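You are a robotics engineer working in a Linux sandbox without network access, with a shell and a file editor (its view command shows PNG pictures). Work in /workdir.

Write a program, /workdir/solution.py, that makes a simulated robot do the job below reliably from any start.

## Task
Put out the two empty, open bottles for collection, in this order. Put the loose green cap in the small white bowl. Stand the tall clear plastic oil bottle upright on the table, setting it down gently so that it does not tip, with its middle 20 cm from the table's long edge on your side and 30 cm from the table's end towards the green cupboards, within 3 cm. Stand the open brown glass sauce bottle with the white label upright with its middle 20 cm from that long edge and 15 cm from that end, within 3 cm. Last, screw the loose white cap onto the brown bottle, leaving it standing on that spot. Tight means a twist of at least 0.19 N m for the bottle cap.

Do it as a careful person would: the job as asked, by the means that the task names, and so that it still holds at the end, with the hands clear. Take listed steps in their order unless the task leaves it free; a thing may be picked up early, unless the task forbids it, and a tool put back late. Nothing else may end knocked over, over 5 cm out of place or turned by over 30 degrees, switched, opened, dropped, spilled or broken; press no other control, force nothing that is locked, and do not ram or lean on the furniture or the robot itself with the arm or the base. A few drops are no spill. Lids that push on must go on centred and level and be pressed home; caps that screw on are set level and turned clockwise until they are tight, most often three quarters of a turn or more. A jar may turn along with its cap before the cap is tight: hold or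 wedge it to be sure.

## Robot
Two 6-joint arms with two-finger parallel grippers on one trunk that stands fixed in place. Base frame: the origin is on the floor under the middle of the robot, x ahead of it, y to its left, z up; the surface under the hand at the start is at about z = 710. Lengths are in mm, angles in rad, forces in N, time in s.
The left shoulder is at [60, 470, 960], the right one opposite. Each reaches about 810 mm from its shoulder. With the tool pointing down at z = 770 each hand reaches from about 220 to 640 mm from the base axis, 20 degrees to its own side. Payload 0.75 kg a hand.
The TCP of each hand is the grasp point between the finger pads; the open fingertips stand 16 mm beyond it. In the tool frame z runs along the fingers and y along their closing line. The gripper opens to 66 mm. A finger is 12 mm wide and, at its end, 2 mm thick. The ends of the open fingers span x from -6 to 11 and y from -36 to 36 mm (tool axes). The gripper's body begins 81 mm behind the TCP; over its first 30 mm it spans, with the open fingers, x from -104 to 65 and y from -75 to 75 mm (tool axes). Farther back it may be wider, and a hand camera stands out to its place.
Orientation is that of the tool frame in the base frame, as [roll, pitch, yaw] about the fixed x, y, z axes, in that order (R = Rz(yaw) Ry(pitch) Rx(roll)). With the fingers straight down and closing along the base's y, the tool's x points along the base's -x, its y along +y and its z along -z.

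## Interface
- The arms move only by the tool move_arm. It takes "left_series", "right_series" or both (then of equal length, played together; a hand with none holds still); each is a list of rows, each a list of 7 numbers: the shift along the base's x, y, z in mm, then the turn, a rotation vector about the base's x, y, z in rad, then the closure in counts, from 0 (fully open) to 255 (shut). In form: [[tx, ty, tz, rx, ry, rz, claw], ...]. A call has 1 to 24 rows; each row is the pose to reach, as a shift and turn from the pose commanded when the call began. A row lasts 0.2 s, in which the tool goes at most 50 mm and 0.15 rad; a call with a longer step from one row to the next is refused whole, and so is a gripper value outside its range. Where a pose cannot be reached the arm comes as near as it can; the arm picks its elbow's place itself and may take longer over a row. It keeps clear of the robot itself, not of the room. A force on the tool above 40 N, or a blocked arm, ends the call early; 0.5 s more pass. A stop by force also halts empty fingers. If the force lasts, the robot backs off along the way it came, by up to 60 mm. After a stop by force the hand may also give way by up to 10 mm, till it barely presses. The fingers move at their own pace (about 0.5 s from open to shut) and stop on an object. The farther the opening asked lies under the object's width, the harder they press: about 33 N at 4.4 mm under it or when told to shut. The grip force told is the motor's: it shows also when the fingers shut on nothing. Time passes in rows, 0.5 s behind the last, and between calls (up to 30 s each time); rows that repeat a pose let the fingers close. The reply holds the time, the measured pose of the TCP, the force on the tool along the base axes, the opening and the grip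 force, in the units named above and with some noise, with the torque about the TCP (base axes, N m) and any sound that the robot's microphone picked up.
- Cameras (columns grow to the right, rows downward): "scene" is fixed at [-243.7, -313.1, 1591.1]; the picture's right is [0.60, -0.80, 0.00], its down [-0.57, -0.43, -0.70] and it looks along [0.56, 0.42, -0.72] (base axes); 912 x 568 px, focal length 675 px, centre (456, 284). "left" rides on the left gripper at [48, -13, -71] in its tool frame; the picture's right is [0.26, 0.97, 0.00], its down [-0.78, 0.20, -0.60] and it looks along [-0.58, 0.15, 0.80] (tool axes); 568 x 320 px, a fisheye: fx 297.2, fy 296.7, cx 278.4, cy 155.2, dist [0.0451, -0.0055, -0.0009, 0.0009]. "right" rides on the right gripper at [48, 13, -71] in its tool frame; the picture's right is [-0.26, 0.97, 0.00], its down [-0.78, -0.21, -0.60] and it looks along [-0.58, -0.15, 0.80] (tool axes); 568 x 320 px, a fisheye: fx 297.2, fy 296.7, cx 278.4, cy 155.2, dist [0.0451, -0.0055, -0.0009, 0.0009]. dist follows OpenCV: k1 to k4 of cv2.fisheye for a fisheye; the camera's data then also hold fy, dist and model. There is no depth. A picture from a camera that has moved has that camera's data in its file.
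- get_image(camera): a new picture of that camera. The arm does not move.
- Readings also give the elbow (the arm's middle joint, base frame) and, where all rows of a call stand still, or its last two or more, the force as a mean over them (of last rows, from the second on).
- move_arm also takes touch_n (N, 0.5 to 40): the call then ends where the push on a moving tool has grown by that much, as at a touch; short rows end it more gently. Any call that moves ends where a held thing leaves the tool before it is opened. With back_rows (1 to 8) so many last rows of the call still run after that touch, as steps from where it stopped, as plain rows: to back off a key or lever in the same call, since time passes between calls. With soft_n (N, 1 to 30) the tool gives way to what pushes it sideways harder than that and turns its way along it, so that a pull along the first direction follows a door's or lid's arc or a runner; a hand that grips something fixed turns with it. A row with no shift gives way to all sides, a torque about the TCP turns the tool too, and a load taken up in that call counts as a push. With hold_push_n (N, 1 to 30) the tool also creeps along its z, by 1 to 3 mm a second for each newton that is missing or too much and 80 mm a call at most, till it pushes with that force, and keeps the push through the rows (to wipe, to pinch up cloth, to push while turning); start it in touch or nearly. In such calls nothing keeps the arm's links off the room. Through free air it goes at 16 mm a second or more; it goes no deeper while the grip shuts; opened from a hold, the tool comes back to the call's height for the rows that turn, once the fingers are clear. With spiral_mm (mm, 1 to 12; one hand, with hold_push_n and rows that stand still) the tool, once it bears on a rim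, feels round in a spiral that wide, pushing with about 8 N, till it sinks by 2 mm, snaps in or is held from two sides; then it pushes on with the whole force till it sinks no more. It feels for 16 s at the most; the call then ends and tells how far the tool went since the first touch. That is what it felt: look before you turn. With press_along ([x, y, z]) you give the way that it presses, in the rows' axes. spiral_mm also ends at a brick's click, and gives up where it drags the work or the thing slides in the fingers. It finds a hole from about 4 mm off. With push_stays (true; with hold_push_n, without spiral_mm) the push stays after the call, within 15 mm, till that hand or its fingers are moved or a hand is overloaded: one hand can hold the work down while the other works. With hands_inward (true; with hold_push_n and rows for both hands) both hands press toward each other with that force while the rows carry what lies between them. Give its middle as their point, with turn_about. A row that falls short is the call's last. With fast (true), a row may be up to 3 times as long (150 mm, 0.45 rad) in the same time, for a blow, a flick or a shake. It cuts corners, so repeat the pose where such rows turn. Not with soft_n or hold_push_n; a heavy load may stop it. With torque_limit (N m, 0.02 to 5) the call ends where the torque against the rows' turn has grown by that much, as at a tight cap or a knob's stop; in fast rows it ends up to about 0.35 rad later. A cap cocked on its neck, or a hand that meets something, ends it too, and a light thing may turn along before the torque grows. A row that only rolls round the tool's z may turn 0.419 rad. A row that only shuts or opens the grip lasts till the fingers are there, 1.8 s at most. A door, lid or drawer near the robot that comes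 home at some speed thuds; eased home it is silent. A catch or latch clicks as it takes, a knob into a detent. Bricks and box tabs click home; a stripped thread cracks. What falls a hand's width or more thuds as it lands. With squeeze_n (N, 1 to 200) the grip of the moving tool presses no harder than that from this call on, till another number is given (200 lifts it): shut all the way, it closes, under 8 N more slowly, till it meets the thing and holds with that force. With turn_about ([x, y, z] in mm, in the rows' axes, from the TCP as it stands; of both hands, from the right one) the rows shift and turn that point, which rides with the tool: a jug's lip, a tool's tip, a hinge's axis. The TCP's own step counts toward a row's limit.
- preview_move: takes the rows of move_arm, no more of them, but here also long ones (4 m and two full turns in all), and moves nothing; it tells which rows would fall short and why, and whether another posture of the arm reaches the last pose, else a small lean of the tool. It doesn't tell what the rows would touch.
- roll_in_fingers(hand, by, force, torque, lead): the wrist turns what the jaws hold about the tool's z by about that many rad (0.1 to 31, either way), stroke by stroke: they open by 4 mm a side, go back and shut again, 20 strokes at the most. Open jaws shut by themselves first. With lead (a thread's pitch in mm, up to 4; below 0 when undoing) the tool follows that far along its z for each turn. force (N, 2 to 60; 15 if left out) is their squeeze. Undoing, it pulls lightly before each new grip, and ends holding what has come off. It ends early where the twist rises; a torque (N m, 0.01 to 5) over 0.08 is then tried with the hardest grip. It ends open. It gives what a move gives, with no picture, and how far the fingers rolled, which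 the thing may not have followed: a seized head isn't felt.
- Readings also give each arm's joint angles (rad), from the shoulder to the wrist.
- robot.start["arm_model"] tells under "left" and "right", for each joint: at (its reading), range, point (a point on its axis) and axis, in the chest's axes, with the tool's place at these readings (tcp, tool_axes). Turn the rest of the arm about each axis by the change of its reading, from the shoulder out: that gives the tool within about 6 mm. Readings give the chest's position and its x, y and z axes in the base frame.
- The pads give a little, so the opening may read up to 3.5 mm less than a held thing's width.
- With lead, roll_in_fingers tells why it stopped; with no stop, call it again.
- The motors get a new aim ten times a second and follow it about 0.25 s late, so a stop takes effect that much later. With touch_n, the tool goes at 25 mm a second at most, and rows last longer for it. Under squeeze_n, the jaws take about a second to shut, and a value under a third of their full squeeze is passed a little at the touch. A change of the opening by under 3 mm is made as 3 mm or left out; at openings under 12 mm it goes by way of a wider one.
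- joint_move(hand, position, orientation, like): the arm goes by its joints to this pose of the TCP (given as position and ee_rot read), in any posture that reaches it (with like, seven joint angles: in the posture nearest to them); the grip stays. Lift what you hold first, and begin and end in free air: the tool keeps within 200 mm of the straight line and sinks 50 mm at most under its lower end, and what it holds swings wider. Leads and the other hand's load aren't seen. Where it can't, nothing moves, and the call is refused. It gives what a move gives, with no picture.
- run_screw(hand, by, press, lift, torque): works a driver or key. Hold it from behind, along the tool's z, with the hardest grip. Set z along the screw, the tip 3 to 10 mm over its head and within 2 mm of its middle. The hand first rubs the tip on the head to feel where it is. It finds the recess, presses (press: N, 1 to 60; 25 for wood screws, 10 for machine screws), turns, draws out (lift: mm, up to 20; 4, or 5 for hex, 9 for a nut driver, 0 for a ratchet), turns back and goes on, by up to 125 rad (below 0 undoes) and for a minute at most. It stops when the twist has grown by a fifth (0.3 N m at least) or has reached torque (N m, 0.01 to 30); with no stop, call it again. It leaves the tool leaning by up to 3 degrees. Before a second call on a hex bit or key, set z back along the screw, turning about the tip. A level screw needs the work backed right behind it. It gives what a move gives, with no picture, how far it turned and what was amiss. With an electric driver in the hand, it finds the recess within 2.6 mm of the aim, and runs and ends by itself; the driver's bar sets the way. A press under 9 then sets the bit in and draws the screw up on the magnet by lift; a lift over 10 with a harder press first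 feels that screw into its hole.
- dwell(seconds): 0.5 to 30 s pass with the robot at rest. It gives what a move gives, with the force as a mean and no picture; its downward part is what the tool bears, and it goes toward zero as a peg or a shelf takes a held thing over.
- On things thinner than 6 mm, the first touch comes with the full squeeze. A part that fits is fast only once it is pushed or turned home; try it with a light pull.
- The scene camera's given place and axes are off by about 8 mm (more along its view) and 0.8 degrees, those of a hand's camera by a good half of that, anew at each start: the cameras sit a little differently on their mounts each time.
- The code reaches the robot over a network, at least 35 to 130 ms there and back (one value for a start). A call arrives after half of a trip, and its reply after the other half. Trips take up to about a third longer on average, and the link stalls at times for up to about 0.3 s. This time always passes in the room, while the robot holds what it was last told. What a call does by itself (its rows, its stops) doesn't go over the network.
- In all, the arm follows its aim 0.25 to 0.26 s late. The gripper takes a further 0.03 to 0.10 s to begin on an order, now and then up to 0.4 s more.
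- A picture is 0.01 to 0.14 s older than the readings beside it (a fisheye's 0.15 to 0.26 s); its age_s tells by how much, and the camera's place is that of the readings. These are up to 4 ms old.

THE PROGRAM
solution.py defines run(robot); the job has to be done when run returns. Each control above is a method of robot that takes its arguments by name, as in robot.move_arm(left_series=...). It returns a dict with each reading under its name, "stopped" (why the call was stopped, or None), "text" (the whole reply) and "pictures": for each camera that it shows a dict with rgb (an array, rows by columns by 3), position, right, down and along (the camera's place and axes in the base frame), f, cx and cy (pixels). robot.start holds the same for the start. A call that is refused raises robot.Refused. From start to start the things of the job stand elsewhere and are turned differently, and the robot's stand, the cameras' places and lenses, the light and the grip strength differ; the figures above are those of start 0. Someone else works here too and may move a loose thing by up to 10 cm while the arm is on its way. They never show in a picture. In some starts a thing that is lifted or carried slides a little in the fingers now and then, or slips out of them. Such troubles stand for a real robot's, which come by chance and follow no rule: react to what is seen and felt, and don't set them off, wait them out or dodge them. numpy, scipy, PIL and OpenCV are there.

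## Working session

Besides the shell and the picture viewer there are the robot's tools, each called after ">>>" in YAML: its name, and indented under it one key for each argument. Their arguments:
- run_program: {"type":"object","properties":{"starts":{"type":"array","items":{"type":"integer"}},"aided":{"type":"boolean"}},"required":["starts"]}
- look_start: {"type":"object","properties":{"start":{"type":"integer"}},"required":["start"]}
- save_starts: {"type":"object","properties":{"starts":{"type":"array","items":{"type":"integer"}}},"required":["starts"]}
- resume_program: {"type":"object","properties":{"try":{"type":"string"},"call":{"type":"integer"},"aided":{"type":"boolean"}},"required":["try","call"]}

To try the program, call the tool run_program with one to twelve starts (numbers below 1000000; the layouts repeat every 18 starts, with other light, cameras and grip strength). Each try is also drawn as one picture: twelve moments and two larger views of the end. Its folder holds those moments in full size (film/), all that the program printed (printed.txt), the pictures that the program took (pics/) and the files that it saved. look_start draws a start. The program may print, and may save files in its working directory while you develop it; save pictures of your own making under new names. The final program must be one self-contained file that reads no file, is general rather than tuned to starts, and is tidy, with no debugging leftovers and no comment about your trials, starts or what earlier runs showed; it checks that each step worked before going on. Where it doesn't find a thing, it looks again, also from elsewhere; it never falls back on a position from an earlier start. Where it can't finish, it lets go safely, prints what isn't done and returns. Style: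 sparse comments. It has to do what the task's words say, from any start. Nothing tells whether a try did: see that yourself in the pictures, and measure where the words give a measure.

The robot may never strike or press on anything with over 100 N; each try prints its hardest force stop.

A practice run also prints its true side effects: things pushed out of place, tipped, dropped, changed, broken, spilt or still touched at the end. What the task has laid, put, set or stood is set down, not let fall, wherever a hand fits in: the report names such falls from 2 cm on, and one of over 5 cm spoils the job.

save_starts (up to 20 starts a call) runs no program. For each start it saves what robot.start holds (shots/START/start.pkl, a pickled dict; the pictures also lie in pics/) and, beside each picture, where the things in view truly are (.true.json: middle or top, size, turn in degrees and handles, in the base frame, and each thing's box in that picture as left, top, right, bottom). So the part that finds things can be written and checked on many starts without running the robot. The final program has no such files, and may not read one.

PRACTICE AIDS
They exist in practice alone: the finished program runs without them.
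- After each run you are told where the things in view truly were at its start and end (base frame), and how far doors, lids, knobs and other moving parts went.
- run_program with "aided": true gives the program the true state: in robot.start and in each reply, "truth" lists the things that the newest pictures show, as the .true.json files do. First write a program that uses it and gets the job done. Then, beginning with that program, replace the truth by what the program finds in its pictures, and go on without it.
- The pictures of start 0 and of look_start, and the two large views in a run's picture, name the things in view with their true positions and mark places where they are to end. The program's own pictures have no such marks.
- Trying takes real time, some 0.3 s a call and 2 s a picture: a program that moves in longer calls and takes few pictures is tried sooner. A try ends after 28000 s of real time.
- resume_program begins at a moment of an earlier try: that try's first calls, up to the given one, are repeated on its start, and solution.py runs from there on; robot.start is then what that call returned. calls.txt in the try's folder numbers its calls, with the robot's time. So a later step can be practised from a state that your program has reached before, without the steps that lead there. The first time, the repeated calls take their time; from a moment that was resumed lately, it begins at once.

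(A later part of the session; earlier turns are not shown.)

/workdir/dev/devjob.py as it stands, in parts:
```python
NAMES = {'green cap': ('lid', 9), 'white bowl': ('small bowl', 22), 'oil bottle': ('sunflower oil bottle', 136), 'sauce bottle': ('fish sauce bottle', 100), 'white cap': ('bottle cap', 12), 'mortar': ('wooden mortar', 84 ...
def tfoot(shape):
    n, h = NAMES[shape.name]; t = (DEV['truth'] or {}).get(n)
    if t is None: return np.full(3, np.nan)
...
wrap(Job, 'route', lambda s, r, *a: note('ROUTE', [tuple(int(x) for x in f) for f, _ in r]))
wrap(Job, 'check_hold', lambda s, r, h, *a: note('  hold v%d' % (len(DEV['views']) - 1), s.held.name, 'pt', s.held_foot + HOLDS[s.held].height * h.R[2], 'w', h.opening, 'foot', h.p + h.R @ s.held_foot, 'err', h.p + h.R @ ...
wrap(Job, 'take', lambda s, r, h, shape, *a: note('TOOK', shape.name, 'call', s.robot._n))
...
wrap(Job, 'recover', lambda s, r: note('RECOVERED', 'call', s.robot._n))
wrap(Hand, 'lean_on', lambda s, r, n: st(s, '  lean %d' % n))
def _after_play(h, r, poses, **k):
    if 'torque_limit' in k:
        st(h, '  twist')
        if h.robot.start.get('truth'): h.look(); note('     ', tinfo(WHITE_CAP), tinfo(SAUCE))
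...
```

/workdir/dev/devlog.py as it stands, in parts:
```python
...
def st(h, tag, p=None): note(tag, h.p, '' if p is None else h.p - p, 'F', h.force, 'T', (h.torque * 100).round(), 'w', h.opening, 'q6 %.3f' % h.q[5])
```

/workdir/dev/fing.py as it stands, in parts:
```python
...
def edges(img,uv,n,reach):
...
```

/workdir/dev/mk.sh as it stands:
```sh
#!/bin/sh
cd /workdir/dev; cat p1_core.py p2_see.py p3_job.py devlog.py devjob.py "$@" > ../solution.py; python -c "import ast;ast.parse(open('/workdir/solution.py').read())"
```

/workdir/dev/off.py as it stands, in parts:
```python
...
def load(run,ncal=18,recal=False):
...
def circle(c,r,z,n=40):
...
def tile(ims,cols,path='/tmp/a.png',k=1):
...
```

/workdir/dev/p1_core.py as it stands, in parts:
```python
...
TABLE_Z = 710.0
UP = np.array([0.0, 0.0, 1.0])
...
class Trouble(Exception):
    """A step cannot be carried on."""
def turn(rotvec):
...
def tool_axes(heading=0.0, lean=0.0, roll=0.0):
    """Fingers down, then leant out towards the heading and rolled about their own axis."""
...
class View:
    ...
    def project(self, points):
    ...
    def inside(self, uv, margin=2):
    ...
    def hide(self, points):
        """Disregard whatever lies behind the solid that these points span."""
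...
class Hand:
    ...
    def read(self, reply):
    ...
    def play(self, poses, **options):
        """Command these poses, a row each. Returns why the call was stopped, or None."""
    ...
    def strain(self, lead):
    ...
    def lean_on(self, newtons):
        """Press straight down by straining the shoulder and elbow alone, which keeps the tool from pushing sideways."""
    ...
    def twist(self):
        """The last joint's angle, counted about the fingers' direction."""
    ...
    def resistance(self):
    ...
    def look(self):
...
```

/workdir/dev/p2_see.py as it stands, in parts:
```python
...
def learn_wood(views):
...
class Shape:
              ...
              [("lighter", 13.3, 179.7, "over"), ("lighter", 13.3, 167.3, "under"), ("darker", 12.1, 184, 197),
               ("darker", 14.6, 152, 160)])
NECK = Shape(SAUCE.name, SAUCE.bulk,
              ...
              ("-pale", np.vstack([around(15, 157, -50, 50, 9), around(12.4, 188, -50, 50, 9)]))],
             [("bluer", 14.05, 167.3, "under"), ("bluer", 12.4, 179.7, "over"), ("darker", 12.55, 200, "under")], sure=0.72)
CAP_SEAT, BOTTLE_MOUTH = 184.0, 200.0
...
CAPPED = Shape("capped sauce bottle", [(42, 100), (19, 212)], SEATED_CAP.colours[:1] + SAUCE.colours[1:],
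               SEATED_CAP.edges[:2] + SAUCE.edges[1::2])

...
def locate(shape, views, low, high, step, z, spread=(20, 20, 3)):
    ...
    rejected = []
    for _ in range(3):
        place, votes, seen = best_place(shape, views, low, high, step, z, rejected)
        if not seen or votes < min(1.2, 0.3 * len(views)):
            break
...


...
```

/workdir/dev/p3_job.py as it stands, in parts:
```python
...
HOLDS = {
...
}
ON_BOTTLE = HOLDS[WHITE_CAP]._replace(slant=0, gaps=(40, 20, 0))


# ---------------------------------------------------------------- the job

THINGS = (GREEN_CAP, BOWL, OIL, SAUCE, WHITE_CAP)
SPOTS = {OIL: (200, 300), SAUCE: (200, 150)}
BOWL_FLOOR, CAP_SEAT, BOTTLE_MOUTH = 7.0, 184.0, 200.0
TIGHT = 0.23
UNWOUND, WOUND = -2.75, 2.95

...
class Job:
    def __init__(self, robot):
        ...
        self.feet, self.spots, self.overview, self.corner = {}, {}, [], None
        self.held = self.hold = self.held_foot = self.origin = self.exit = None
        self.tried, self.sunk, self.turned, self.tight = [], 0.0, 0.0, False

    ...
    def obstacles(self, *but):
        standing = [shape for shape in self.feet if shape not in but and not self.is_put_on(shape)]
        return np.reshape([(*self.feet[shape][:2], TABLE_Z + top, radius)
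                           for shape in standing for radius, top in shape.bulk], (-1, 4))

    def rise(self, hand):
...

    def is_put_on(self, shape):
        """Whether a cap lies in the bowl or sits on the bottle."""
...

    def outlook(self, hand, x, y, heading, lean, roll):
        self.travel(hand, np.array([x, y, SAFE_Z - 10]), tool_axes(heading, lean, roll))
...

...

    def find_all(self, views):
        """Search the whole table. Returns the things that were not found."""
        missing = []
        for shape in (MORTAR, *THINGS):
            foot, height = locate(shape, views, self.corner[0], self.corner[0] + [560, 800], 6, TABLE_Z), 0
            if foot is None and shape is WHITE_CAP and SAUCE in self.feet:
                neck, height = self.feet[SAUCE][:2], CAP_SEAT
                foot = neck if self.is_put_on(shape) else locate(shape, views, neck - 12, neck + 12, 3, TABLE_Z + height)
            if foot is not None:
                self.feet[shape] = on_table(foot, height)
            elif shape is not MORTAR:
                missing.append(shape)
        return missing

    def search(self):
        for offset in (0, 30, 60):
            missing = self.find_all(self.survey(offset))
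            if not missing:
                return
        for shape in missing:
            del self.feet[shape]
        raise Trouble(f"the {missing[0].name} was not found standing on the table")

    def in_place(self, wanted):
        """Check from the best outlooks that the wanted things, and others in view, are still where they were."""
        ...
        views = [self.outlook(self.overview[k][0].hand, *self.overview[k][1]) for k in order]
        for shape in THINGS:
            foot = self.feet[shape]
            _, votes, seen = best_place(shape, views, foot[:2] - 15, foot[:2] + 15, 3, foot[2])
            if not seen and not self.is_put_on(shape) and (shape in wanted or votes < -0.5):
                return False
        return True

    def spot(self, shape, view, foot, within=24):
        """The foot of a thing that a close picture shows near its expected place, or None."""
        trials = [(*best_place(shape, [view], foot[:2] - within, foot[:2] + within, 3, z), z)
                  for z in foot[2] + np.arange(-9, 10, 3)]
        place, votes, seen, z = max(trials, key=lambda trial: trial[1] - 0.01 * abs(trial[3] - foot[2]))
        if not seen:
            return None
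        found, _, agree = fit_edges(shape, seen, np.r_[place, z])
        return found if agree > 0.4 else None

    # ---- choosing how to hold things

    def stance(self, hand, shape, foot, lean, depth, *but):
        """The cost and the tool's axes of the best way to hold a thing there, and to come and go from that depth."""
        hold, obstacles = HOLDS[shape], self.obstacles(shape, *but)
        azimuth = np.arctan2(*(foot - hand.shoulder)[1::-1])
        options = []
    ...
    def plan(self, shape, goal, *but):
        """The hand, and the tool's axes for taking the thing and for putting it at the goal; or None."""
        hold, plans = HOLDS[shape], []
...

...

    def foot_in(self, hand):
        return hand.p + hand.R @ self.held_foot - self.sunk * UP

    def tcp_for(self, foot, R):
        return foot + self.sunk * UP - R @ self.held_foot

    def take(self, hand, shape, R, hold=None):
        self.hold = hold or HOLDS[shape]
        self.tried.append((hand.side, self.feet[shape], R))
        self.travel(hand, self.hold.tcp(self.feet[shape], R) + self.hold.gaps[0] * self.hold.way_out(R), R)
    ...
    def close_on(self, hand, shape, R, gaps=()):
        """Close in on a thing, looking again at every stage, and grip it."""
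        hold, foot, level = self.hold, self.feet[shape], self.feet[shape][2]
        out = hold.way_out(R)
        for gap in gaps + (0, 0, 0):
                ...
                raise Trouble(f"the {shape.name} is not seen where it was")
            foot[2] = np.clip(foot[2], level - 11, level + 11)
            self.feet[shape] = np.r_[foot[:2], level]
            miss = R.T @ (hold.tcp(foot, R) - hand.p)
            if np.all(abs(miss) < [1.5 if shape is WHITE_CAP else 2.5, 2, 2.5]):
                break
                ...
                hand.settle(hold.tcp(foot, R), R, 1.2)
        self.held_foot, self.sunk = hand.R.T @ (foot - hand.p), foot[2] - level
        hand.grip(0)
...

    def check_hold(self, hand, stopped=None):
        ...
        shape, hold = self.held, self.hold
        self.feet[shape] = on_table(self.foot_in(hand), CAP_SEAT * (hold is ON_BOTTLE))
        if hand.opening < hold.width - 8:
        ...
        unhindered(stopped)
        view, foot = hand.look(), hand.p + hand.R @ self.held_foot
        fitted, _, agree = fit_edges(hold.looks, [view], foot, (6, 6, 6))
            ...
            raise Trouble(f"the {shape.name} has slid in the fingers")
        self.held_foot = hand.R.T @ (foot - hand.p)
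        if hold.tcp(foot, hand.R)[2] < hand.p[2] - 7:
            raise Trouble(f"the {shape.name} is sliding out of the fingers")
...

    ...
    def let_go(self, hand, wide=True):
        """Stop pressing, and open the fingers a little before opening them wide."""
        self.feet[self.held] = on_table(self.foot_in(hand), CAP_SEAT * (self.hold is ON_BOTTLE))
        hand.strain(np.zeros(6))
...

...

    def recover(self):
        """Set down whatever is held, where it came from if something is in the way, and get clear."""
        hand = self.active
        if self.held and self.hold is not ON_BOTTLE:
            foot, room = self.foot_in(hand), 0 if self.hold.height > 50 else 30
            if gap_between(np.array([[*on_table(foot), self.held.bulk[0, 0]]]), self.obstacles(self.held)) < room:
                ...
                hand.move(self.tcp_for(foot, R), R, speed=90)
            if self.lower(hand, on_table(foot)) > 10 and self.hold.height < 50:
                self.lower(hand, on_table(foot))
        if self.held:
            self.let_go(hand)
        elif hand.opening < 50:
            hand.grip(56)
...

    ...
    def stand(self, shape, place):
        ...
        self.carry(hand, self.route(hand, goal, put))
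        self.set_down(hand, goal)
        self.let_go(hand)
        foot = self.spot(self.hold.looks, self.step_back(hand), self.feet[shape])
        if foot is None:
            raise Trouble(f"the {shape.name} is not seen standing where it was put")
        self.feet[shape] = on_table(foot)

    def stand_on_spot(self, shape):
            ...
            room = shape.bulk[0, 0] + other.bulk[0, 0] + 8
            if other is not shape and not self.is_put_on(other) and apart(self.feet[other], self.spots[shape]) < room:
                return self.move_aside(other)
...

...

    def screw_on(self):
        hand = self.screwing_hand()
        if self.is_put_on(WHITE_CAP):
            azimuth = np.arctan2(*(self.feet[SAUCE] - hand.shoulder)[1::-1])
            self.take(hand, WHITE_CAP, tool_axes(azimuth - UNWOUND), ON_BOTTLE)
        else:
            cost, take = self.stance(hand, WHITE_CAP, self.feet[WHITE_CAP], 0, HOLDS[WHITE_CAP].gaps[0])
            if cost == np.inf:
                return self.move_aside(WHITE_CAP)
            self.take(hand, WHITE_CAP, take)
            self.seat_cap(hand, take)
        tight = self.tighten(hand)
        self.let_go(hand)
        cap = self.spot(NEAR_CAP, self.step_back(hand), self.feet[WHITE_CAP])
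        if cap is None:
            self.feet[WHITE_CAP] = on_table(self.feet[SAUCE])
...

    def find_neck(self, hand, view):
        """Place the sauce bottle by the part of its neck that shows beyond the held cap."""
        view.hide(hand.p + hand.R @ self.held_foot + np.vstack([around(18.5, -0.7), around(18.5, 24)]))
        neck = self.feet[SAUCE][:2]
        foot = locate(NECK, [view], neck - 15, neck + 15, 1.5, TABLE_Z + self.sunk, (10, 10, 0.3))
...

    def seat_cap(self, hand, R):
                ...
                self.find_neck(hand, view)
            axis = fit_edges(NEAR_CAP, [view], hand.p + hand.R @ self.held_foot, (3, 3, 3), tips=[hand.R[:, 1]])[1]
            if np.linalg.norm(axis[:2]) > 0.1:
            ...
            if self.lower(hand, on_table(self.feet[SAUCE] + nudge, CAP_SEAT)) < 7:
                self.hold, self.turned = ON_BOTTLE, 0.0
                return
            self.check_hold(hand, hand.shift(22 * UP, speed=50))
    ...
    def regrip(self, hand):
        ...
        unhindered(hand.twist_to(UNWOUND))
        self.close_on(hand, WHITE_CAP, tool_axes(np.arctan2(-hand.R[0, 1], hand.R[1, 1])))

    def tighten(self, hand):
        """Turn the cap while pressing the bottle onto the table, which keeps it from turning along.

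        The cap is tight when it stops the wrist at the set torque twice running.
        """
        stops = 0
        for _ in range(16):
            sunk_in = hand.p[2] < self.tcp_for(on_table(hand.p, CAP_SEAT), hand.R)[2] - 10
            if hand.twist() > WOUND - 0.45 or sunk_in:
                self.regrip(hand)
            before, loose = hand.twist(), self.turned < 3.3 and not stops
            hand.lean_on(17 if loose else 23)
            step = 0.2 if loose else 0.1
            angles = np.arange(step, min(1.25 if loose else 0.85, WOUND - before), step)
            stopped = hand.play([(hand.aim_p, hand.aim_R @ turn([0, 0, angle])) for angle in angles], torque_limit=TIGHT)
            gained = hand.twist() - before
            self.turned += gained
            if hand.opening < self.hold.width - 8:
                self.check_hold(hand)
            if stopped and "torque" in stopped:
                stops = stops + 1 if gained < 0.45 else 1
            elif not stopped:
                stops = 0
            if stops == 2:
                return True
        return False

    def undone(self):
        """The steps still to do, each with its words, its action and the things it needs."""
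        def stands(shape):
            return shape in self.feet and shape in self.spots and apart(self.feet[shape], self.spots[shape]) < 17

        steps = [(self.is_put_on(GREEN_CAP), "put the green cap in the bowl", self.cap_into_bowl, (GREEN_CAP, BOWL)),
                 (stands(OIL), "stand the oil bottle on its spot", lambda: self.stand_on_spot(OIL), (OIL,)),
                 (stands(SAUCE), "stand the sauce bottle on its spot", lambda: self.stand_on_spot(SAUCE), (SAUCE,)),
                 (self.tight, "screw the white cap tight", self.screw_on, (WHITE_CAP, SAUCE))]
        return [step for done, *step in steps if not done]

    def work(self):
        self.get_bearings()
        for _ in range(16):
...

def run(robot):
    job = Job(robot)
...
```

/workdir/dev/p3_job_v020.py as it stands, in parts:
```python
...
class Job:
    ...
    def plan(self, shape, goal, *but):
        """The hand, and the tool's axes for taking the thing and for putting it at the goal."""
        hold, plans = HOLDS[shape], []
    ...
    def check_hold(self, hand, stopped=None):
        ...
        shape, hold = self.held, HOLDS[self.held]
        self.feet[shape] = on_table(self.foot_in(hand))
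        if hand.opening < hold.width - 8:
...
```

```bash
cd /workdir/dev; cat > v6.py <<'EOF'
from off import *
run,t=sys.argv[1],float(sys.argv[2])
H,V,T=load(run)
for s in H: learn_wood([v for v in V[:18] if v.hand is H[s]])
k=max(i for i,v in enumerate(V) if v.t<=t+0.9); vs=V[k-17:k+1]
tr={}
for v in vs: tr.update(v.truth)
s=np.array(tr['fish sauce bottle']['centre']); foot=fit_edges(SAUCE,vs[9:],np.r_[s[:2],710])[0]
ims=[]
for v in vs:
    u=v.project(foot+165*UP)
    if not v.inside(u): continue
    fit,seen=SAUCE.likeness(v,foot[None,:2])
    parts=[Shape('',SAUCE.bulk,[c],[]).likeness(v,foot[None,:2])[0][0] for c in SAUCE.colours+NECK.colours]
    print(v.hand.side,seen[0],np.round(parts,2).tolist())
    x,y=u.astype(int); big=cv2.copyMakeBorder(v.rgb,60,60,60,60,0); ims.append(cv2.resize(big[y:y+120,x:x+120],None,fx=2,fy=2))
tile(ims,5)
EOF
python v6.py 025_start9 416; grep -B6 -A1 "EXC find_neck" ../runs/025_start9/notes.txt | cut -c1-200
```

```text
left False [0.0, 0.0, 0.0, 0.0, 0.0]
left False [0.0, 0.0, 0.0, 0.0, 0.0]
left False [0.0, 0.0, 0.0, 0.0, 0.0]
left False [1.0, 0.0, 1.0, 0.77, 1.0]
left True [1.0, 0.91, 1.0, 0.9, 1.0]
right True [0.98, 0.81, 1.0, 1.0, 0.98]
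right True [0.98, 0.8, 0.85, 1.0, 0.99]
right True [0.85, 0.85, 1.0, 1.0, 0.99]
right False [0.0, 0.0, 0.0, 0.0, 0.0]
right False [0.0, 0.0, 0.0, 0.0, 0.0]
right False [0.99, 0.0, 1.0, 0.94, 1.0]
right True [0.99, 0.97, 1.0, 1.0, 0.99]
right False [0.0, 0.82, 1.0, 0.0, 0.94]
 310.3   hold v71 white cap pt [ 0.9 -0.2  8.2] w 30.8 foot [ 341.  -191.1  709.7] err [-0.  -0.1 -1.3] fit 0.98 true [ 341. -191.  723.] yaw -90 tilt 0
 310.3 TOOK white cap call 240
 311.5   hold v72 white cap pt [ 0.9 -0.5  8.4] w 30.8 foot [ 343.  -188.6  731.1] err [ 0.  -0.6 -0.9] fit 0.98 true [ 343. -188.  744.] yaw -91 tilt 0
 314.2   hold v73 white cap pt [ 0.4 -0.7  8.4] w 30.8 foot [ 342.2 -190.5  829.3] err [ 0.2 -0.5 -0.7] fit 0.98 true [ 342. -190.  842.] yaw -91 tilt 1
 317.1   hold v74 white cap pt [ 0.8 -0.6  8.8] w 30.8 foot [ 339.7 -189.9  944.6] err [ 0.7 -0.9 -0.4] fit 1.0 true [ 339. -189.  957.] yaw -91 tilt 0
 319.9   hold v75 white cap pt [ 0.6 -0.2  8.7] w 30.8 foot [401.4 -98.8 938.1] err [ 1.4 -0.8 -0.9] fit 1.0 true [400. -98. 951.] yaw -91 tilt 1
 319.9 EXC find_neck Trouble('the sauce bottle is not seen where it was') call 248
 340.6 LOWERED -0.5 [ 341.9 -189.3  732.5] F [ 4.5  3.2 22.1] call 267
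```

View /tmp/a.png

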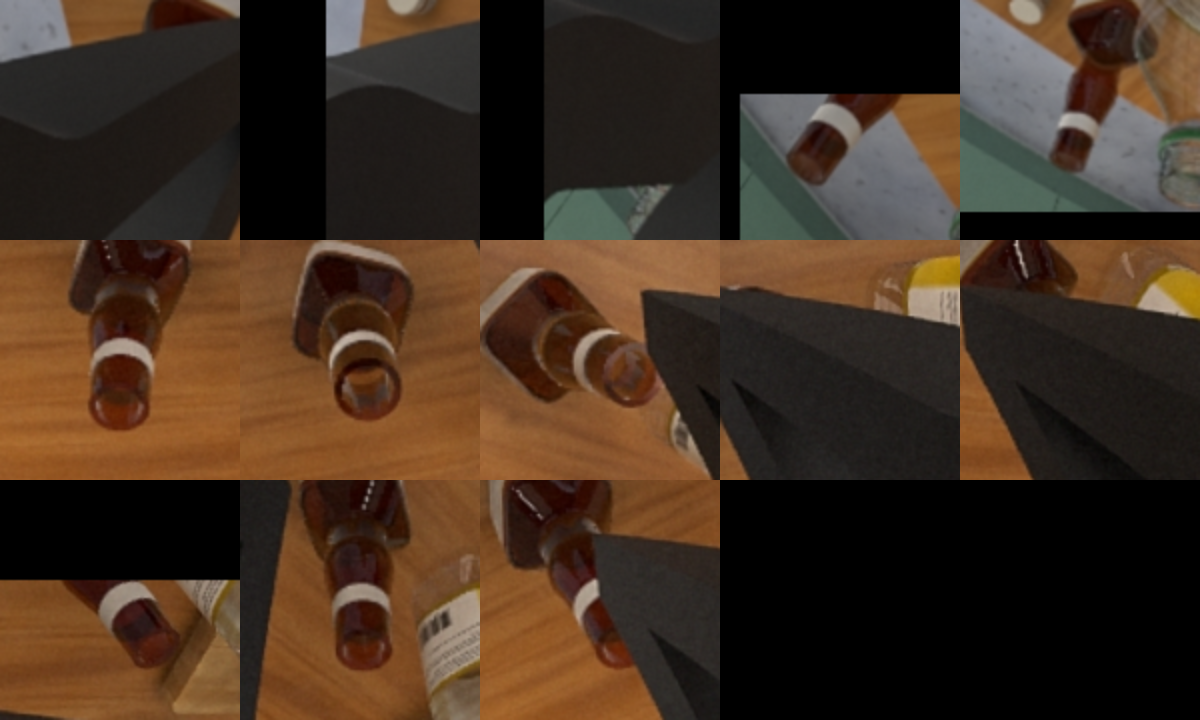

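```bash
cd /workdir/dev; cat > v7.py <<'EOF'
from off import *
import time
H,V,T=load('025_start9')
for s in H: learn_wood([v for v in V[:18] if v.hand is H[s]])
v=V[75]; cap=np.array([401.4,-98.8,938.1])
v.hide(cap+np.vstack([around(18.5, -0.7), around(18.5, 24)]))
s=np.array(v.truth['fish sauce bottle']['centre']); print(s)
neck=np.array([401.4,-98.8])
for z in (706,709,712):
    skip=[]
    for k in range(3):
        p,votes,seen=best_place(NECK,[v],neck-15,neck+15,1.5,z,skip); skip.append(p)
        f,_,a=fit_edges(NECK,[v],np.r_[p,z],(10,10,.3),reach=3)
        print(z,p,round(votes,2),len(seen),f,round(a,2))
im=v.rgb.copy(); im[v.clear==0]//=2
f,_,a=fit_edges(NECK,[v],np.r_[s[:2]+[1.4,-.8],709],(10,10,.3),reach=3); print(f,a,NECK.likeness(v,f[None,:2],709))
im=cv2.resize(im,None,fx=2,fy=2)
for pts,al,out,img in NECK.outline(v.p,f,UP):
    for u in v.project(pts): cv2.circle(im,tuple(int(2*x) for x in u),2,(0,255,255),-1)
tile([im],1)
c=find_corner(V[:18])[0]
for step in (6,4):
    t=time.time(); best_place(SAUCE,V[:18],c,c+[560,800],step); print(step,time.time()-t)
EOF
python v7.py; grep END ../runs/025_start*/notes.txt
```

```text
[400. -99. 810.]
706 [ 401.4 -100.3] 0.8 1 [ 401.3 -100.1  706. ] 0.69
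706 [ 390.9 -100.3] 0.23 1 [389.4 -99.4 706. ] 0.52
706 [ 393.9 -107.8] 0.08 0 [ 392.5 -109.2  706. ] 0.24
709 [ 401.4 -100.3] 0.79 1 [ 400.7 -100.1  709. ] 0.72
709 [390.9 -98.8] 0.13 1 [389.  -99.3 709. ] 0.42
709 [ 393.9 -107.8] 0.08 0 [ 392.2 -108.5  709. ] 0.24
712 [ 399.9 -100.3] 0.79 1 [ 400.1 -100.   712. ] 0.74
712 [389.4 -98.8] 0.16 1 [387.1 -98.1 712. ] 0.5
712 [390.9 -83.8] 0.11 1 [390.5 -85.8 712. ] 0.16
[ 400.7 -100.1  709. ] 0.6923076923076923 (array([1.]), array([ True]))
6 0.5976195335388184
4 1.2030129432678223
../runs/025_start0/notes.txt:1807.7 END call 1146 cpu 121
../runs/025_start10/notes.txt: 642.8 END call 424 cpu 46
../runs/025_start2/notes.txt: 523.1 END call 364 cpu 22
../runs/025_start4/notes.txt: 543.6 END call 399 cpu 29
../runs/025_start8/notes.txt: 849.0 END call 559 cpu 50
../runs/025_start9/notes.txt: 860.2 END call 574 cpu 43
```

View /tmp/a.png

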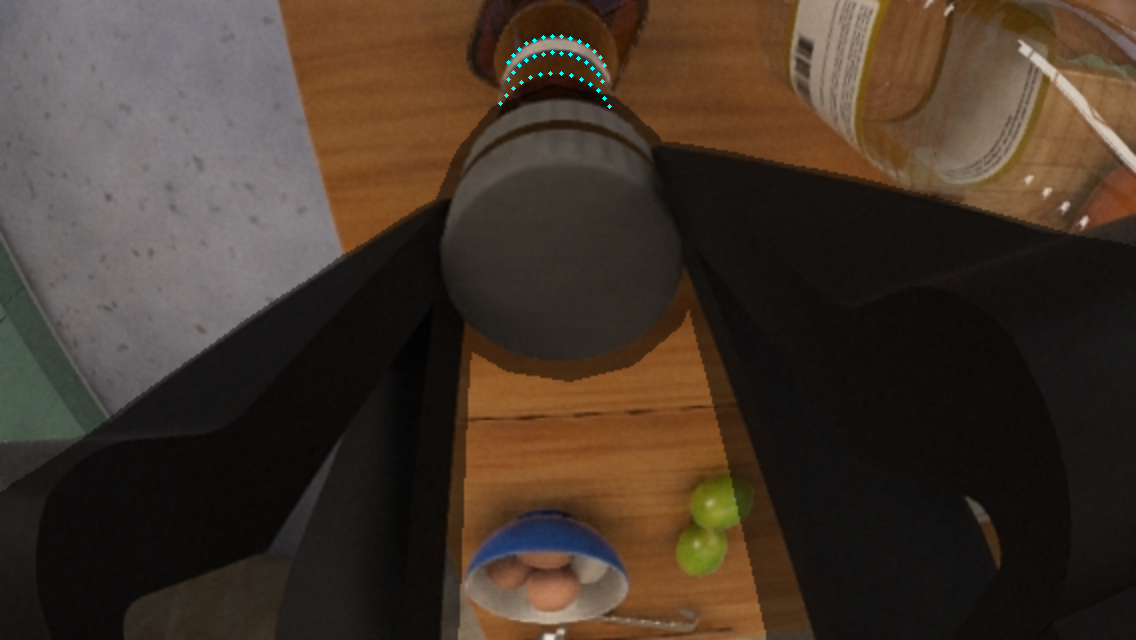

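```bash
cd /workdir/dev; cat > ed.py <<'EOF'
def sub(path, pairs):
    s=open(path).read()
    for a,b in pairs:
        assert s.count(a)==1,(path,s.count(a),a[:70])
        s=s.replace(a,b)
    open(path,'w').write(s)
def between(path,start,end,new):
    s=open(path).read()
    assert s.count(start)==1,(start,s.count(start))
    i=s.index(start); j=s.index(end,i+1)
    open(path,'w').write(s[:i]+new+s[j:])
EOF
python - <<'EOF'
from ed import *
sub('p2_see.py',[
('("darker", 12.55, 200, "under")], sure=0.72)','("darker", 12.55, 200, "under")], sure=0.6)'),
('''               ("darker", 14.6, 152, 160)])''','''               ("darker", 14.6, 152, 160)], sure=0.58)'''),
('SEATED_CAP.edges[:2] + SAUCE.edges[1::2])','SEATED_CAP.edges[:2] + SAUCE.edges[1::2], sure=0.6)'),
])
P='p3_job.py'
sub(P,[
('''}
ON_BOTTLE = HOLDS[WHITE_CAP]._replace(slant=0, gaps=(40, 20, 0))
''','''    CAPPED: Hold(SEATED_CAP, CAP_SEAT + 15, (0.5, 0, 9), 31, 58, TOP_LEANS, 0, (60, 30, 0), 20),
}
'''),
('''THINGS = (GREEN_CAP, BOWL, OIL, SAUCE, WHITE_CAP)
SPOTS = {OIL: (200, 300), SAUCE: (200, 150)}
BOWL_FLOOR, CAP_SEAT, BOTTLE_MOUTH = 7.0, 184.0, 200.0
TIGHT = 0.23
''','''SPOTS = {OIL: (200, 300), SAUCE: (200, 150), CAPPED: (200, 150)}
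BOWL_FLOOR = 7.0
TIGHT, WRIST_FRICTION = 0.21, 0.1
'''),
('self.held = self.hold = self.held_foot = self.origin = self.exit = None','self.held = self.hold = self.grasp = self.origin = self.exit = None'),
('''        standing = [shape for shape in self.feet if shape not in but and not self.is_put_on(shape)]
        return np.reshape([(*self.feet[shape][:2], TABLE_Z + top, radius)
                           for shape in standing for radius, top in shape.bulk], (-1, 4))
''','''        return np.reshape([(*foot[:2], TABLE_Z + top, radius) for shape, foot in self.feet.items() if shape not in but
                           for radius, top in shape.bulk], (-1, 4))
'''),
])
between(P,'    def is_put_on(self, shape):','    def outlook(','''    def cap_in_bowl(self):
        return GREEN_CAP in self.feet and BOWL in self.feet and apart(self.feet[GREEN_CAP], self.feet[BOWL]) < 28

''')
between(P,'    def find_all(self, views):','    def in_place(','''    def find_all(self, views):
        """Search the whole table. Returns the things that were not found."""
        def find(shape):
            return locate(shape, views, self.corner[0], self.corner[0] + [560, 800], 4, TABLE_Z)

        found = {shape: find(shape) for shape in (MORTAR, GREEN_CAP, BOWL, OIL, SAUCE, WHITE_CAP)}
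        if found[SAUCE] is None and found[WHITE_CAP] is None:
            del found[SAUCE], found[WHITE_CAP]
            found[CAPPED] = find(CAPPED)
        if found[MORTAR] is None:
            found[MORTAR] = self.feet.get(MORTAR)
        self.feet = {shape: on_table(foot) for shape, foot in found.items() if foot is not None}
        return [shape for shape in found if shape not in self.feet and shape is not MORTAR]

    def search(self):
        for offset in (0, 30, 60):
            missing = self.find_all(self.survey(offset))
            if not missing:
                return
        raise Trouble(f"the {missing[0].name} was not found standing on the table")

''')
sub(P,[
('''        for shape in THINGS:
            foot = self.feet[shape]
            _, votes, seen = best_place(shape, views, foot[:2] - 15, foot[:2] + 15, 3, foot[2])
            if not seen and not self.is_put_on(shape) and (shape in wanted or votes < -0.5):
                return False
''','''        for shape, foot in self.feet.items():
            _, votes, seen = best_place(shape, views, foot[:2] - 15, foot[:2] + 15, 3)
            hidden = shape is MORTAR or shape is GREEN_CAP and self.cap_in_bowl()
            if not seen and not hidden and (shape in wanted or votes < -0.5):
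                return False
'''),
('''    def spot(self, shape, view, foot, within=24):''','''    def spot(self, shape, view, foot):'''),
('foot[:2] - within, foot[:2] + within, 3, z), z)\n                  for z','foot[:2] - 24, foot[:2] + 24, 3, z), z) for z'),
('''        if not seen:
            return None
        found, _, agree = fit_edges(shape, seen, np.r_[place, z])
        return found if agree > 0.4 else None
''','''        found, _, agree = fit_edges(shape, seen, np.r_[place, z])
        if agree < 0.7:
            # A pale background or a held thing can mislead the colours, so the edges alone get a chance too.
            for step in np.vstack([np.zeros(3), around(7, 0, 0, 300, 6)]):
                other, _, share = fit_edges(shape, [view], foot + step)
                if share > max(agree, 0.75):
                    found, agree = other, share
        return found if agree > 0.45 else None
'''),
('for taking the thing and for putting it at the goal; or None."""','for taking the thing and for putting it at the goal."""'),
('''    def foot_in(self, hand):
        return hand.p + hand.R @ self.held_foot - self.sunk * UP

    def tcp_for(self, foot, R):
        return foot + self.sunk * UP - R @ self.held_foot

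    def take(self, hand, shape, R, hold=None):
        self.hold = hold or HOLDS[shape]
''','''    def seen_foot(self, hand):
        return hand.p + hand.R @ self.grasp - self.hold.height * UP

    def foot_in(self, hand):
        """The held thing's foot, less the error in height that showed while it stood on the table."""
        return self.seen_foot(hand) - self.sunk * UP

    def tcp_for(self, foot, R):
        return foot + (self.sunk + self.hold.height) * UP - R @ self.grasp

    def hide_held(self, hand, view):
        radius, top = self.held.bulk[0]
        view.hide(self.seen_foot(hand) + np.vstack([around(radius + 2.5, -0.7), around(radius + 2.5, top)]))

    def take(self, hand, shape, R):
        self.hold = HOLDS[shape]
'''),
('''        hold, foot, level = self.hold, self.feet[shape], self.feet[shape][2]
''','''        hold, foot = self.hold, self.feet[shape]
'''),
('''            foot[2] = np.clip(foot[2], level - 11, level + 11)
            self.feet[shape] = np.r_[foot[:2], level]
''','''            foot[2] = np.clip(foot[2], TABLE_Z - 11, TABLE_Z + 11)
            self.feet[shape] = on_table(foot)
'''),
('[1.5 if shape is WHITE_CAP else 2.5, 2, 2.5]','[1.5 if shape in (WHITE_CAP, CAPPED) else 2.5, 2, 2.5]'),
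('self.held_foot, self.sunk = hand.R.T @ (foot - hand.p), foot[2] - level','self.grasp, self.sunk = hand.R.T @ (foot + hold.height * UP - hand.p), foot[2] - TABLE_Z'),
('self.feet[shape] = on_table(self.foot_in(hand), CAP_SEAT * (hold is ON_BOTTLE))','self.feet[shape] = on_table(self.foot_in(hand))'),
('view, foot = hand.look(), hand.p + hand.R @ self.held_foot','view, foot = hand.look(), self.seen_foot(hand)'),
('        self.held_foot = hand.R.T @ (foot - hand.p)\n','        self.grasp = hand.R.T @ (foot + hold.height * UP - hand.p)\n'),
('self.feet[self.held] = on_table(self.foot_in(hand), CAP_SEAT * (self.hold is ON_BOTTLE))','self.feet[self.held] = on_table(self.foot_in(hand))'),
('        if self.held and self.hold is not ON_BOTTLE:\n','        if self.held:\n            hand.strain(np.zeros(6))\n'),
('''                self.lower(hand, on_table(foot))
        if self.held:
            self.let_go(hand)
''','''                self.lower(hand, on_table(foot))
            self.let_go(hand)
'''),
('''        for _ in range(3):
            bowl = self.spot(''','''        for _ in range(3):
            self.hide_held(hand, view)
            bowl = self.spot('''),
('''            if other is not shape and not self.is_put_on(other) and apart(self.feet[other], self.spots[shape]) < room:''',
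 '''            if other is not shape and other in self.feet and apart(self.feet[other], self.spots[shape]) < room:'''),
('''        view.hide(hand.p + hand.R @ self.held_foot + np.vstack([around(18.5, -0.7), around(18.5, 24)]))
''','''        self.hide_held(hand, view)
'''),
('fit_edges(NEAR_CAP, [view], hand.p + hand.R @ self.held_foot,','fit_edges(NEAR_CAP, [view], self.seen_foot(hand),'),
('''                self.hold, self.turned = ON_BOTTLE, 0.0
''','''                del self.feet[WHITE_CAP]
                self.feet[CAPPED] = self.feet.pop(SAUCE)
                self.held, self.hold, self.turned, self.tight = CAPPED, HOLDS[CAPPED], 0.0, False
'''),
('self.close_on(hand, WHITE_CAP, tool_axes(np.arctan2','self.close_on(hand, CAPPED, tool_axes(np.arctan2'),
])
between(P,'    def screw_on(self):','    def find_neck(','''    def screw_on(self):
        hand = self.screwing_hand()
        if CAPPED in self.feet:
            azimuth = np.arctan2(*(self.feet[CAPPED] - hand.shoulder)[1::-1])
            self.take(hand, CAPPED, tool_axes(azimuth - UNWOUND))
        else:
            cost, take = self.stance(hand, WHITE_CAP, self.feet[WHITE_CAP], 0, HOLDS[WHITE_CAP].gaps[0])
            if cost == np.inf:
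                return self.move_aside(WHITE_CAP)
            self.take(hand, WHITE_CAP, take)
            self.seat_cap(hand, take)
        self.tight = self.tighten(hand)
        self.leave_standing(hand)

''')
sub(P,[
('''        self.set_down(hand, goal)
        self.let_go(hand)
        foot = self.spot(self.hold.looks, self.step_back(hand), self.feet[shape])
        if foot is None:
            raise Trouble(f"the {shape.name} is not seen standing where it was put")
        self.feet[shape] = on_table(foot)
''','''        self.set_down(hand, goal)
        self.leave_standing(hand)
'''),
('''    def recover(self):''','''    def leave_standing(self, hand):
        shape = self.held
        self.let_go(hand)
        foot = self.spot(self.hold.looks, self.step_back(hand), self.feet[shape])
        if foot is None:
            raise Trouble(f"the {shape.name} is not seen standing where it was left")
        self.feet[shape] = on_table(foot)

    def recover(self):'''),
])
between(P,'    def tighten(self, hand):','def run(robot):','''    def tighten(self, hand):
        """Turn the cap while pressing the bottle onto the table, which keeps it from turning along.

        The cap is tight when it resists with the full torque in two strokes running.
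        """
        firm = 0
        for _ in range(16):
            if hand.twist() > WOUND - 0.3 or self.foot_in(hand)[2] < TABLE_Z - 10:
                self.regrip(hand)
            before, loose = hand.twist(), self.turned < 3.3 and not firm
            hand.lean_on(17 if loose else 23)
            step, stroke = (0.2, 1.25) if loose else (0.1, 0.35 if firm else 0.65)
            angles = np.arange(step, min(stroke, WOUND - before), step)
            stopped = hand.play([(hand.aim_p, hand.aim_R @ turn([0, 0, angle])) for angle in angles], torque_limit=TIGHT)
            self.turned += hand.twist() - before
            if hand.opening < self.hold.width - 8:
                self.check_hold(hand)
            if "torque" in (stopped or "") or hand.resistance() > TIGHT + WRIST_FRICTION:
                firm += 1
            elif not stopped:
                firm = 0
            if firm == 2:
                return True
        return False

    def undone(self):
        """The steps still to do, each with its words, its action and the things it needs."""
        def stands(shape, within=17):
            return shape in self.feet and shape in self.spots and apart(self.feet[shape], self.spots[shape]) < within

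        cap = (self.cap_in_bowl(), "put the green cap in the bowl", self.cap_into_bowl, (GREEN_CAP, BOWL))
        oil = (stands(OIL), "stand the oil bottle on its spot", lambda: self.stand_on_spot(OIL), (OIL,))
        words = "stand the sauce bottle on its spot", "screw the white cap tight"
        if CAPPED in self.feet:
            last = [(self.tight, words[1], self.screw_on, (CAPPED,)),
                    (stands(CAPPED, 21), words[0], lambda: self.stand_on_spot(CAPPED), (CAPPED,))]
        else:
            last = [(stands(SAUCE), words[0], lambda: self.stand_on_spot(SAUCE), (SAUCE,)),
                    (False, words[1], self.screw_on, (WHITE_CAP, SAUCE))]
        return [step for done, *step in [cap, oil, *last] if not done]

    def work(self):
        self.get_bearings()
        for _ in range(16):
            if not self.undone():
                break
            try:
                self.undone()[0][1]()
                if self.in_place(self.undone()[0][2] if self.undone() else (BOWL, OIL, CAPPED)):
                    continue
            except (Trouble, self.robot.Refused) as trouble:
                print(f"Trouble: {trouble}.")
                self.recover()
            self.search()


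''')
sub('devjob.py',[
("'mortar': ('wooden mortar', 84)}","'mortar': ('wooden mortar', 84), 'capped sauce bottle': ('fish sauce bottle', 100)}"),
("    n, h = NAMES[shape.name]; t","    n, h = NAMES[shape.name]; h += 181 * (shape is SEATED_CAP); t"),
("'pt', s.held_foot + HOLDS[s.held].height * h.R[2], 'w', h.opening, 'foot', h.p + h.R @ s.held_foot, 'err', h.p + h.R @ s.held_foot - tfoot(s.held)","'pt', s.grasp, 'w', h.opening, 'foot', s.seen_foot(h), 'err', s.seen_foot(h) - tfoot(s.held)"),
("        st(h, '  twist')","        st(h, '  twist res %.2f' % h.resistance())"),
("st(s, '  lean %d' % n)","st(s, '  lean %d res %.2f' % (n, s.resistance()))"),
])
EOF
grep -n "held_foot\|ON_BOTTLE\|is_put_on\|THINGS" p*_*.py devjob.py | grep -v _v0; ./mk.sh
```

```text
(no output)
```

```bash
cd /workdir/dev; python - <<'EOF'
from ed import *
sub('p3_job.py',[
('''        if found[SAUCE] is None and found[WHITE_CAP] is None:
''','''        if (found[SAUCE] is None) + (found[WHITE_CAP] is None) + (CAPPED in self.feet) >= 2:
'''),
('''        if found[MORTAR] is None:
''','''        if found[GREEN_CAP] is None and self.cap_in_bowl():
            found[GREEN_CAP] = found[BOWL]
        if found[MORTAR] is None:
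'''),
])
EOF
./mk.sh
```

```text
(no output)
```

>>> run_program:
  starts: [0,1,3,5,6,7]
  aided: true

```text
start 0: the program ran to its end; ended at 517 s after 372 calls; force stops 0; side effects: none; picture: runs/026_start0/film.png
truly, at the start (base frame, mm): lid middle [330.0, 120.0, 719.0], turned -90.0 degrees; small bowl middle [426.0, 255.0, 732.0], turned -165.0 degrees; sunflower oil bottle middle [580.0, 40.0, 846.0], turned -90.0 degrees; arm mounting strip top [340.0, 400.0, 710.0], turned -90.0 degrees; fish sauce bottle middle [599.0, -207.0, 810.0], turned 111.0 degrees; bottle cap middle [340.0, -190.0, 722.0], turned -90.0 degrees; wooden mortar middle [610.0, 300.0, 794.0], turned 150.0 degrees; wooden pestle middle [630.0, 329.0, 850.0], turned -69.0 degrees
truly, at the end (base frame, mm): lid middle [426.0, 256.0, 726.0], turned -67.0 degrees; small bowl middle [423.0, 257.0, 732.0], turned -167.0 degrees; sunflower oil bottle middle [404.0, 47.0, 846.0], turned -100.0 degrees; arm mounting strip top [340.0, 400.0, 710.0], turned -90.0 degrees; fish sauce bottle middle [402.0, -98.0, 810.0], turned 124.0 degrees; bottle cap middle [402.0, -98.0, 903.0], turned 103.0 degrees; wooden pestle middle [630.0, 329.0, 850.0], turned -69.0 degrees
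truly, parts that move: dial turns from 0 (shut) to 355 (open) degrees: 0 at the start, 0 to 0 on the way, 0 at the end; gas knob turns from 0 (shut) to 100 (open) degrees: 0 at the start, 0 to 0 on the way, 0 at the end; kitchen scale tare button slides from 0 (shut) to 2 (open) mm: -0 at the start, -0 to -0 on the way, -0 at the end
Trouble: the sauce bottle has slid in the fingers.
All steps are done.

start 1: the program ran to its end; ended at 481 s after 343 calls; force stops 0; side effects: none; picture: runs/026_start1/film.png
truly, at the start (base frame, mm): lid middle [238.0, 120.0, 719.0], turned -90.0 degrees; small bowl middle [274.0, 199.0, 732.0], turned -94.0 degrees; sunflower oil bottle middle [488.0, 40.0, 846.0], turned -90.0 degrees; arm mounting strip top [340.0, 400.0, 710.0], turned -90.0 degrees; fish sauce bottle middle [534.0, -181.0, 810.0], turned -104.0 degrees; wooden pestle middle [538.0, 329.0, 851.0], turned -69.0 degrees; wooden mortar middle [518.0, 300.0, 794.0], turned 150.0 degrees; bottle cap middle [340.0, -190.0, 722.0], turned -90.0 degrees; chopping board middle [518.0, 320.0, 729.0], turned -90.0 degrees; non-slip mat middle [515.0, 308.0, 712.0], turned -90.0 degrees
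truly, at the end (base frame, mm): lid middle [274.0, 198.0, 726.0], turned 170.0 degrees; small bowl middle [273.0, 199.0, 732.0], turned -91.0 degrees; sunflower oil bottle middle [403.0, 49.0, 846.0], turned -95.0 degrees; arm mounting strip top [340.0, 400.0, 710.0], turned -90.0 degrees; fish sauce bottle middle [399.0, -95.0, 810.0], turned -137.0 degrees; wooden pestle middle [538.0, 329.0, 851.0], turned -69.0 degrees; bottle cap middle [399.0, -95.0, 903.0], turned 145.0 degrees; wooden mortar middle [518.0, 300.0, 794.0], turned 150.0 degrees
truly, parts that move: dial turns from 0 (shut) to 355 (open) degrees: 0 at the start, 0 to 0 on the way, 0 at the end; kitchen scale tare button slides from 0 (shut) to 2 (open) mm: -0 at the start, -0 to -0 on the way, -0 at the end
All steps are done.

start 3: the program ran to its end; ended at 463 s after 333 calls; force stops 0; side effects: none; picture: runs/026_start3/film.png
truly, at the start (base frame, mm): lid middle [289.0, 70.0, 719.0], turned -90.0 degrees; small bowl middle [383.0, 264.0, 732.0], turned 115.0 degrees; sunflower oil bottle middle [539.0, -10.0, 846.0], turned -90.0 degrees; arm mounting strip top [390.0, 350.0, 710.0], turned -90.0 degrees; fish sauce bottle middle [522.0, -196.0, 810.0], turned -95.0 degrees; bottle cap middle [390.0, -240.0, 722.0], turned -90.0 degrees; wooden pestle middle [589.0, 279.0, 851.0], turned -69.0 degrees; wooden mortar middle [569.0, 250.0, 794.0], turned 150.0 degrees; chopping board middle [569.0, 270.0, 729.0], turned -90.0 degrees; non-slip mat middle [566.0, 258.0, 712.0], turned -90.0 degrees
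truly, at the end (base frame, mm): lid middle [387.0, 261.0, 726.0], turned -83.0 degrees; small bowl middle [384.0, 263.0, 732.0], turned 117.0 degrees; sunflower oil bottle middle [443.0, 5.0, 846.0], turned -83.0 degrees; arm mounting strip top [390.0, 350.0, 710.0], turned -90.0 degrees; fish sauce bottle middle [446.0, -150.0, 810.0], turned -104.0 degrees; bottle cap middle [446.0, -150.0, 903.0], turned 165.0 degrees; wooden pestle middle [589.0, 279.0, 851.0], turned -69.0 degrees
truly, parts that move: gas knob turns from 0 (shut) to 100 (open) degrees: 0 at the start, 0 to 0 on the way, 0 at the end; kitchen scale tare button slides from 0 (shut) to 2 (open) mm: -0 at the start, -0 to -0 on the way, -0 at the end; cartridge cover turns from 0 (shut) to 100 (open) degrees: -0 at the start, -0 to -0 on the way, -0 at the end; dial turns from 0 (shut) to 355 (open) degrees: 0 at the start, 0 to 0 on the way, 0 at the end
All steps are done.

start 5: the program ran to its end; ended at 464 s after 337 calls; force stops 0; side effects: none; picture: runs/026_start5/film.png
truly, at the start (base frame, mm): lid middle [330.0, 120.0, 719.0], turned -90.0 degrees; small bowl middle [367.0, 310.0, 732.0], turned -20.0 degrees; sunflower oil bottle middle [580.0, 40.0, 846.0], turned -90.0 degrees; arm mounting strip top [340.0, 400.0, 710.0], turned -90.0 degrees; fish sauce bottle middle [620.0, -141.0, 810.0], turned -28.0 degrees; bottle cap middle [340.0, -190.0, 722.0], turned -90.0 degrees; wooden pestle middle [630.0, 329.0, 850.0], turned -69.0 degrees; wooden mortar middle [610.0, 300.0, 794.0], turned 150.0 degrees; chopping board middle [610.0, 320.0, 729.0], turned -90.0 degrees
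truly, at the end (base frame, mm): lid middle [370.0, 306.0, 726.0], turned -66.0 degrees; small bowl middle [368.0, 308.0, 732.0], turned -21.0 degrees; sunflower oil bottle middle [403.0, 50.0, 846.0], turned -101.0 degrees; arm mounting strip top [340.0, 400.0, 710.0], turned -90.0 degrees; fish sauce bottle middle [402.0, -100.0, 810.0], turned -28.0 degrees; bottle cap middle [402.0, -100.0, 903.0], turned 80.0 degrees; wooden pestle middle [630.0, 329.0, 850.0], turned -69.0 degrees
truly, parts that move: dial turns from 0 (shut) to 355 (open) degrees: 0 at the start, 0 to 0 on the way, 0 at the end; gas knob turns from 0 (shut) to 100 (open) degrees: 0 at the start, 0 to 0 on the way, 0 at the end; kitchen scale tare button slides from 0 (shut) to 2 (open) mm: -0 at the start, -0 to -0 on the way, -0 at the end
All steps are done.

start 6: the program ran to its end; ended at 431 s after 314 calls; force stops 0; side effects: none; picture: runs/026_start6/film.png
truly, at the start (base frame, mm): lid middle [243.0, 120.0, 719.0], turned -90.0 degrees; small bowl middle [338.0, 174.0, 732.0], turned 21.0 degrees; sunflower oil bottle middle [493.0, 40.0, 846.0], turned -90.0 degrees; arm mounting strip top [340.0, 400.0, 710.0], turned -90.0 degrees; fish sauce bottle middle [583.0, -202.0, 810.0], turned 129.0 degrees; bottle cap middle [340.0, -190.0, 722.0], turned -90.0 degrees; wooden pestle middle [543.0, 329.0, 851.0], turned -69.0 degrees; wooden mortar middle [523.0, 300.0, 794.0], turned 150.0 degrees
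truly, at the end (base frame, mm): lid middle [339.0, 172.0, 726.0], turned 172.0 degrees; small bowl middle [340.0, 170.0, 732.0], turned 20.0 degrees; sunflower oil bottle middle [402.0, 49.0, 846.0], turned -96.0 degrees; arm mounting strip top [340.0, 400.0, 710.0], turned -90.0 degrees; fish sauce bottle middle [403.0, -94.0, 810.0], turned 151.0 degrees; wooden pestle middle [543.0, 329.0, 851.0], turned -69.0 degrees; bottle cap middle [403.0, -94.0, 903.0], turned 107.0 degrees; wooden mortar middle [523.0, 300.0, 794.0], turned 150.0 degrees
truly, parts that move: dial turns from 0 (shut) to 355 (open) degrees: 0 at the start, 0 to 0 on the way, 0 at the end; kitchen scale tare button slides from 0 (shut) to 2 (open) mm: -0 at the start, -0 to -0 on the way, -0 at the end
All steps are done.

start 7: the program ran to its end; ended at 445 s after 316 calls; force stops 0; side effects: none; picture: runs/026_start7/film.png
truly, at the start (base frame, mm): lid middle [301.0, 70.0, 719.0], turned -90.0 degrees; small bowl middle [368.0, 291.0, 732.0], turned 11.0 degrees; sunflower oil bottle middle [551.0, -10.0, 846.0], turned -90.0 degrees; arm mounting strip top [390.0, 350.0, 710.0], turned -90.0 degrees; fish sauce bottle middle [579.0, -160.0, 810.0], turned 152.0 degrees; wooden pestle middle [601.0, 279.0, 851.0], turned -69.0 degrees; wooden mortar middle [581.0, 250.0, 794.0], turned 150.0 degrees; bottle cap middle [390.0, -240.0, 722.0], turned -90.0 degrees; chopping board middle [581.0, 270.0, 729.0], turned -90.0 degrees; non-slip mat middle [578.0, 258.0, 712.0], turned -90.0 degrees
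truly, at the end (base frame, mm): lid middle [372.0, 291.0, 726.0], turned -71.0 degrees; small bowl middle [369.0, 291.0, 732.0], turned 12.0 degrees; sunflower oil bottle middle [450.0, 3.0, 846.0], turned -82.0 degrees; arm mounting strip top [390.0, 350.0, 710.0], turned -90.0 degrees; fish sauce bottle middle [456.0, -156.0, 810.0], turned 153.0 degrees; bottle cap middle [456.0, -156.0, 903.0], turned 82.0 degrees; wooden pestle middle [601.0, 279.0, 851.0], turned -69.0 degrees
truly, parts that move: gas knob turns from 0 (shut) to 100 (open) degrees: 0 at the start, 0 to 0 on the way, 0 at the end; dial turns from 0 (shut) to 355 (open) degrees: 0 at the start, 0 to 0 on the way, 0 at the end; cartridge cover turns from 0 (shut) to 100 (open) degrees: -0 at the start, -0 to -0 on the way, -0 at the end; kitchen scale tare button slides from 0 (shut) to 2 (open) mm: -0 at the start, -0 to -0 on the way, -0 at the end
All steps are done.
```

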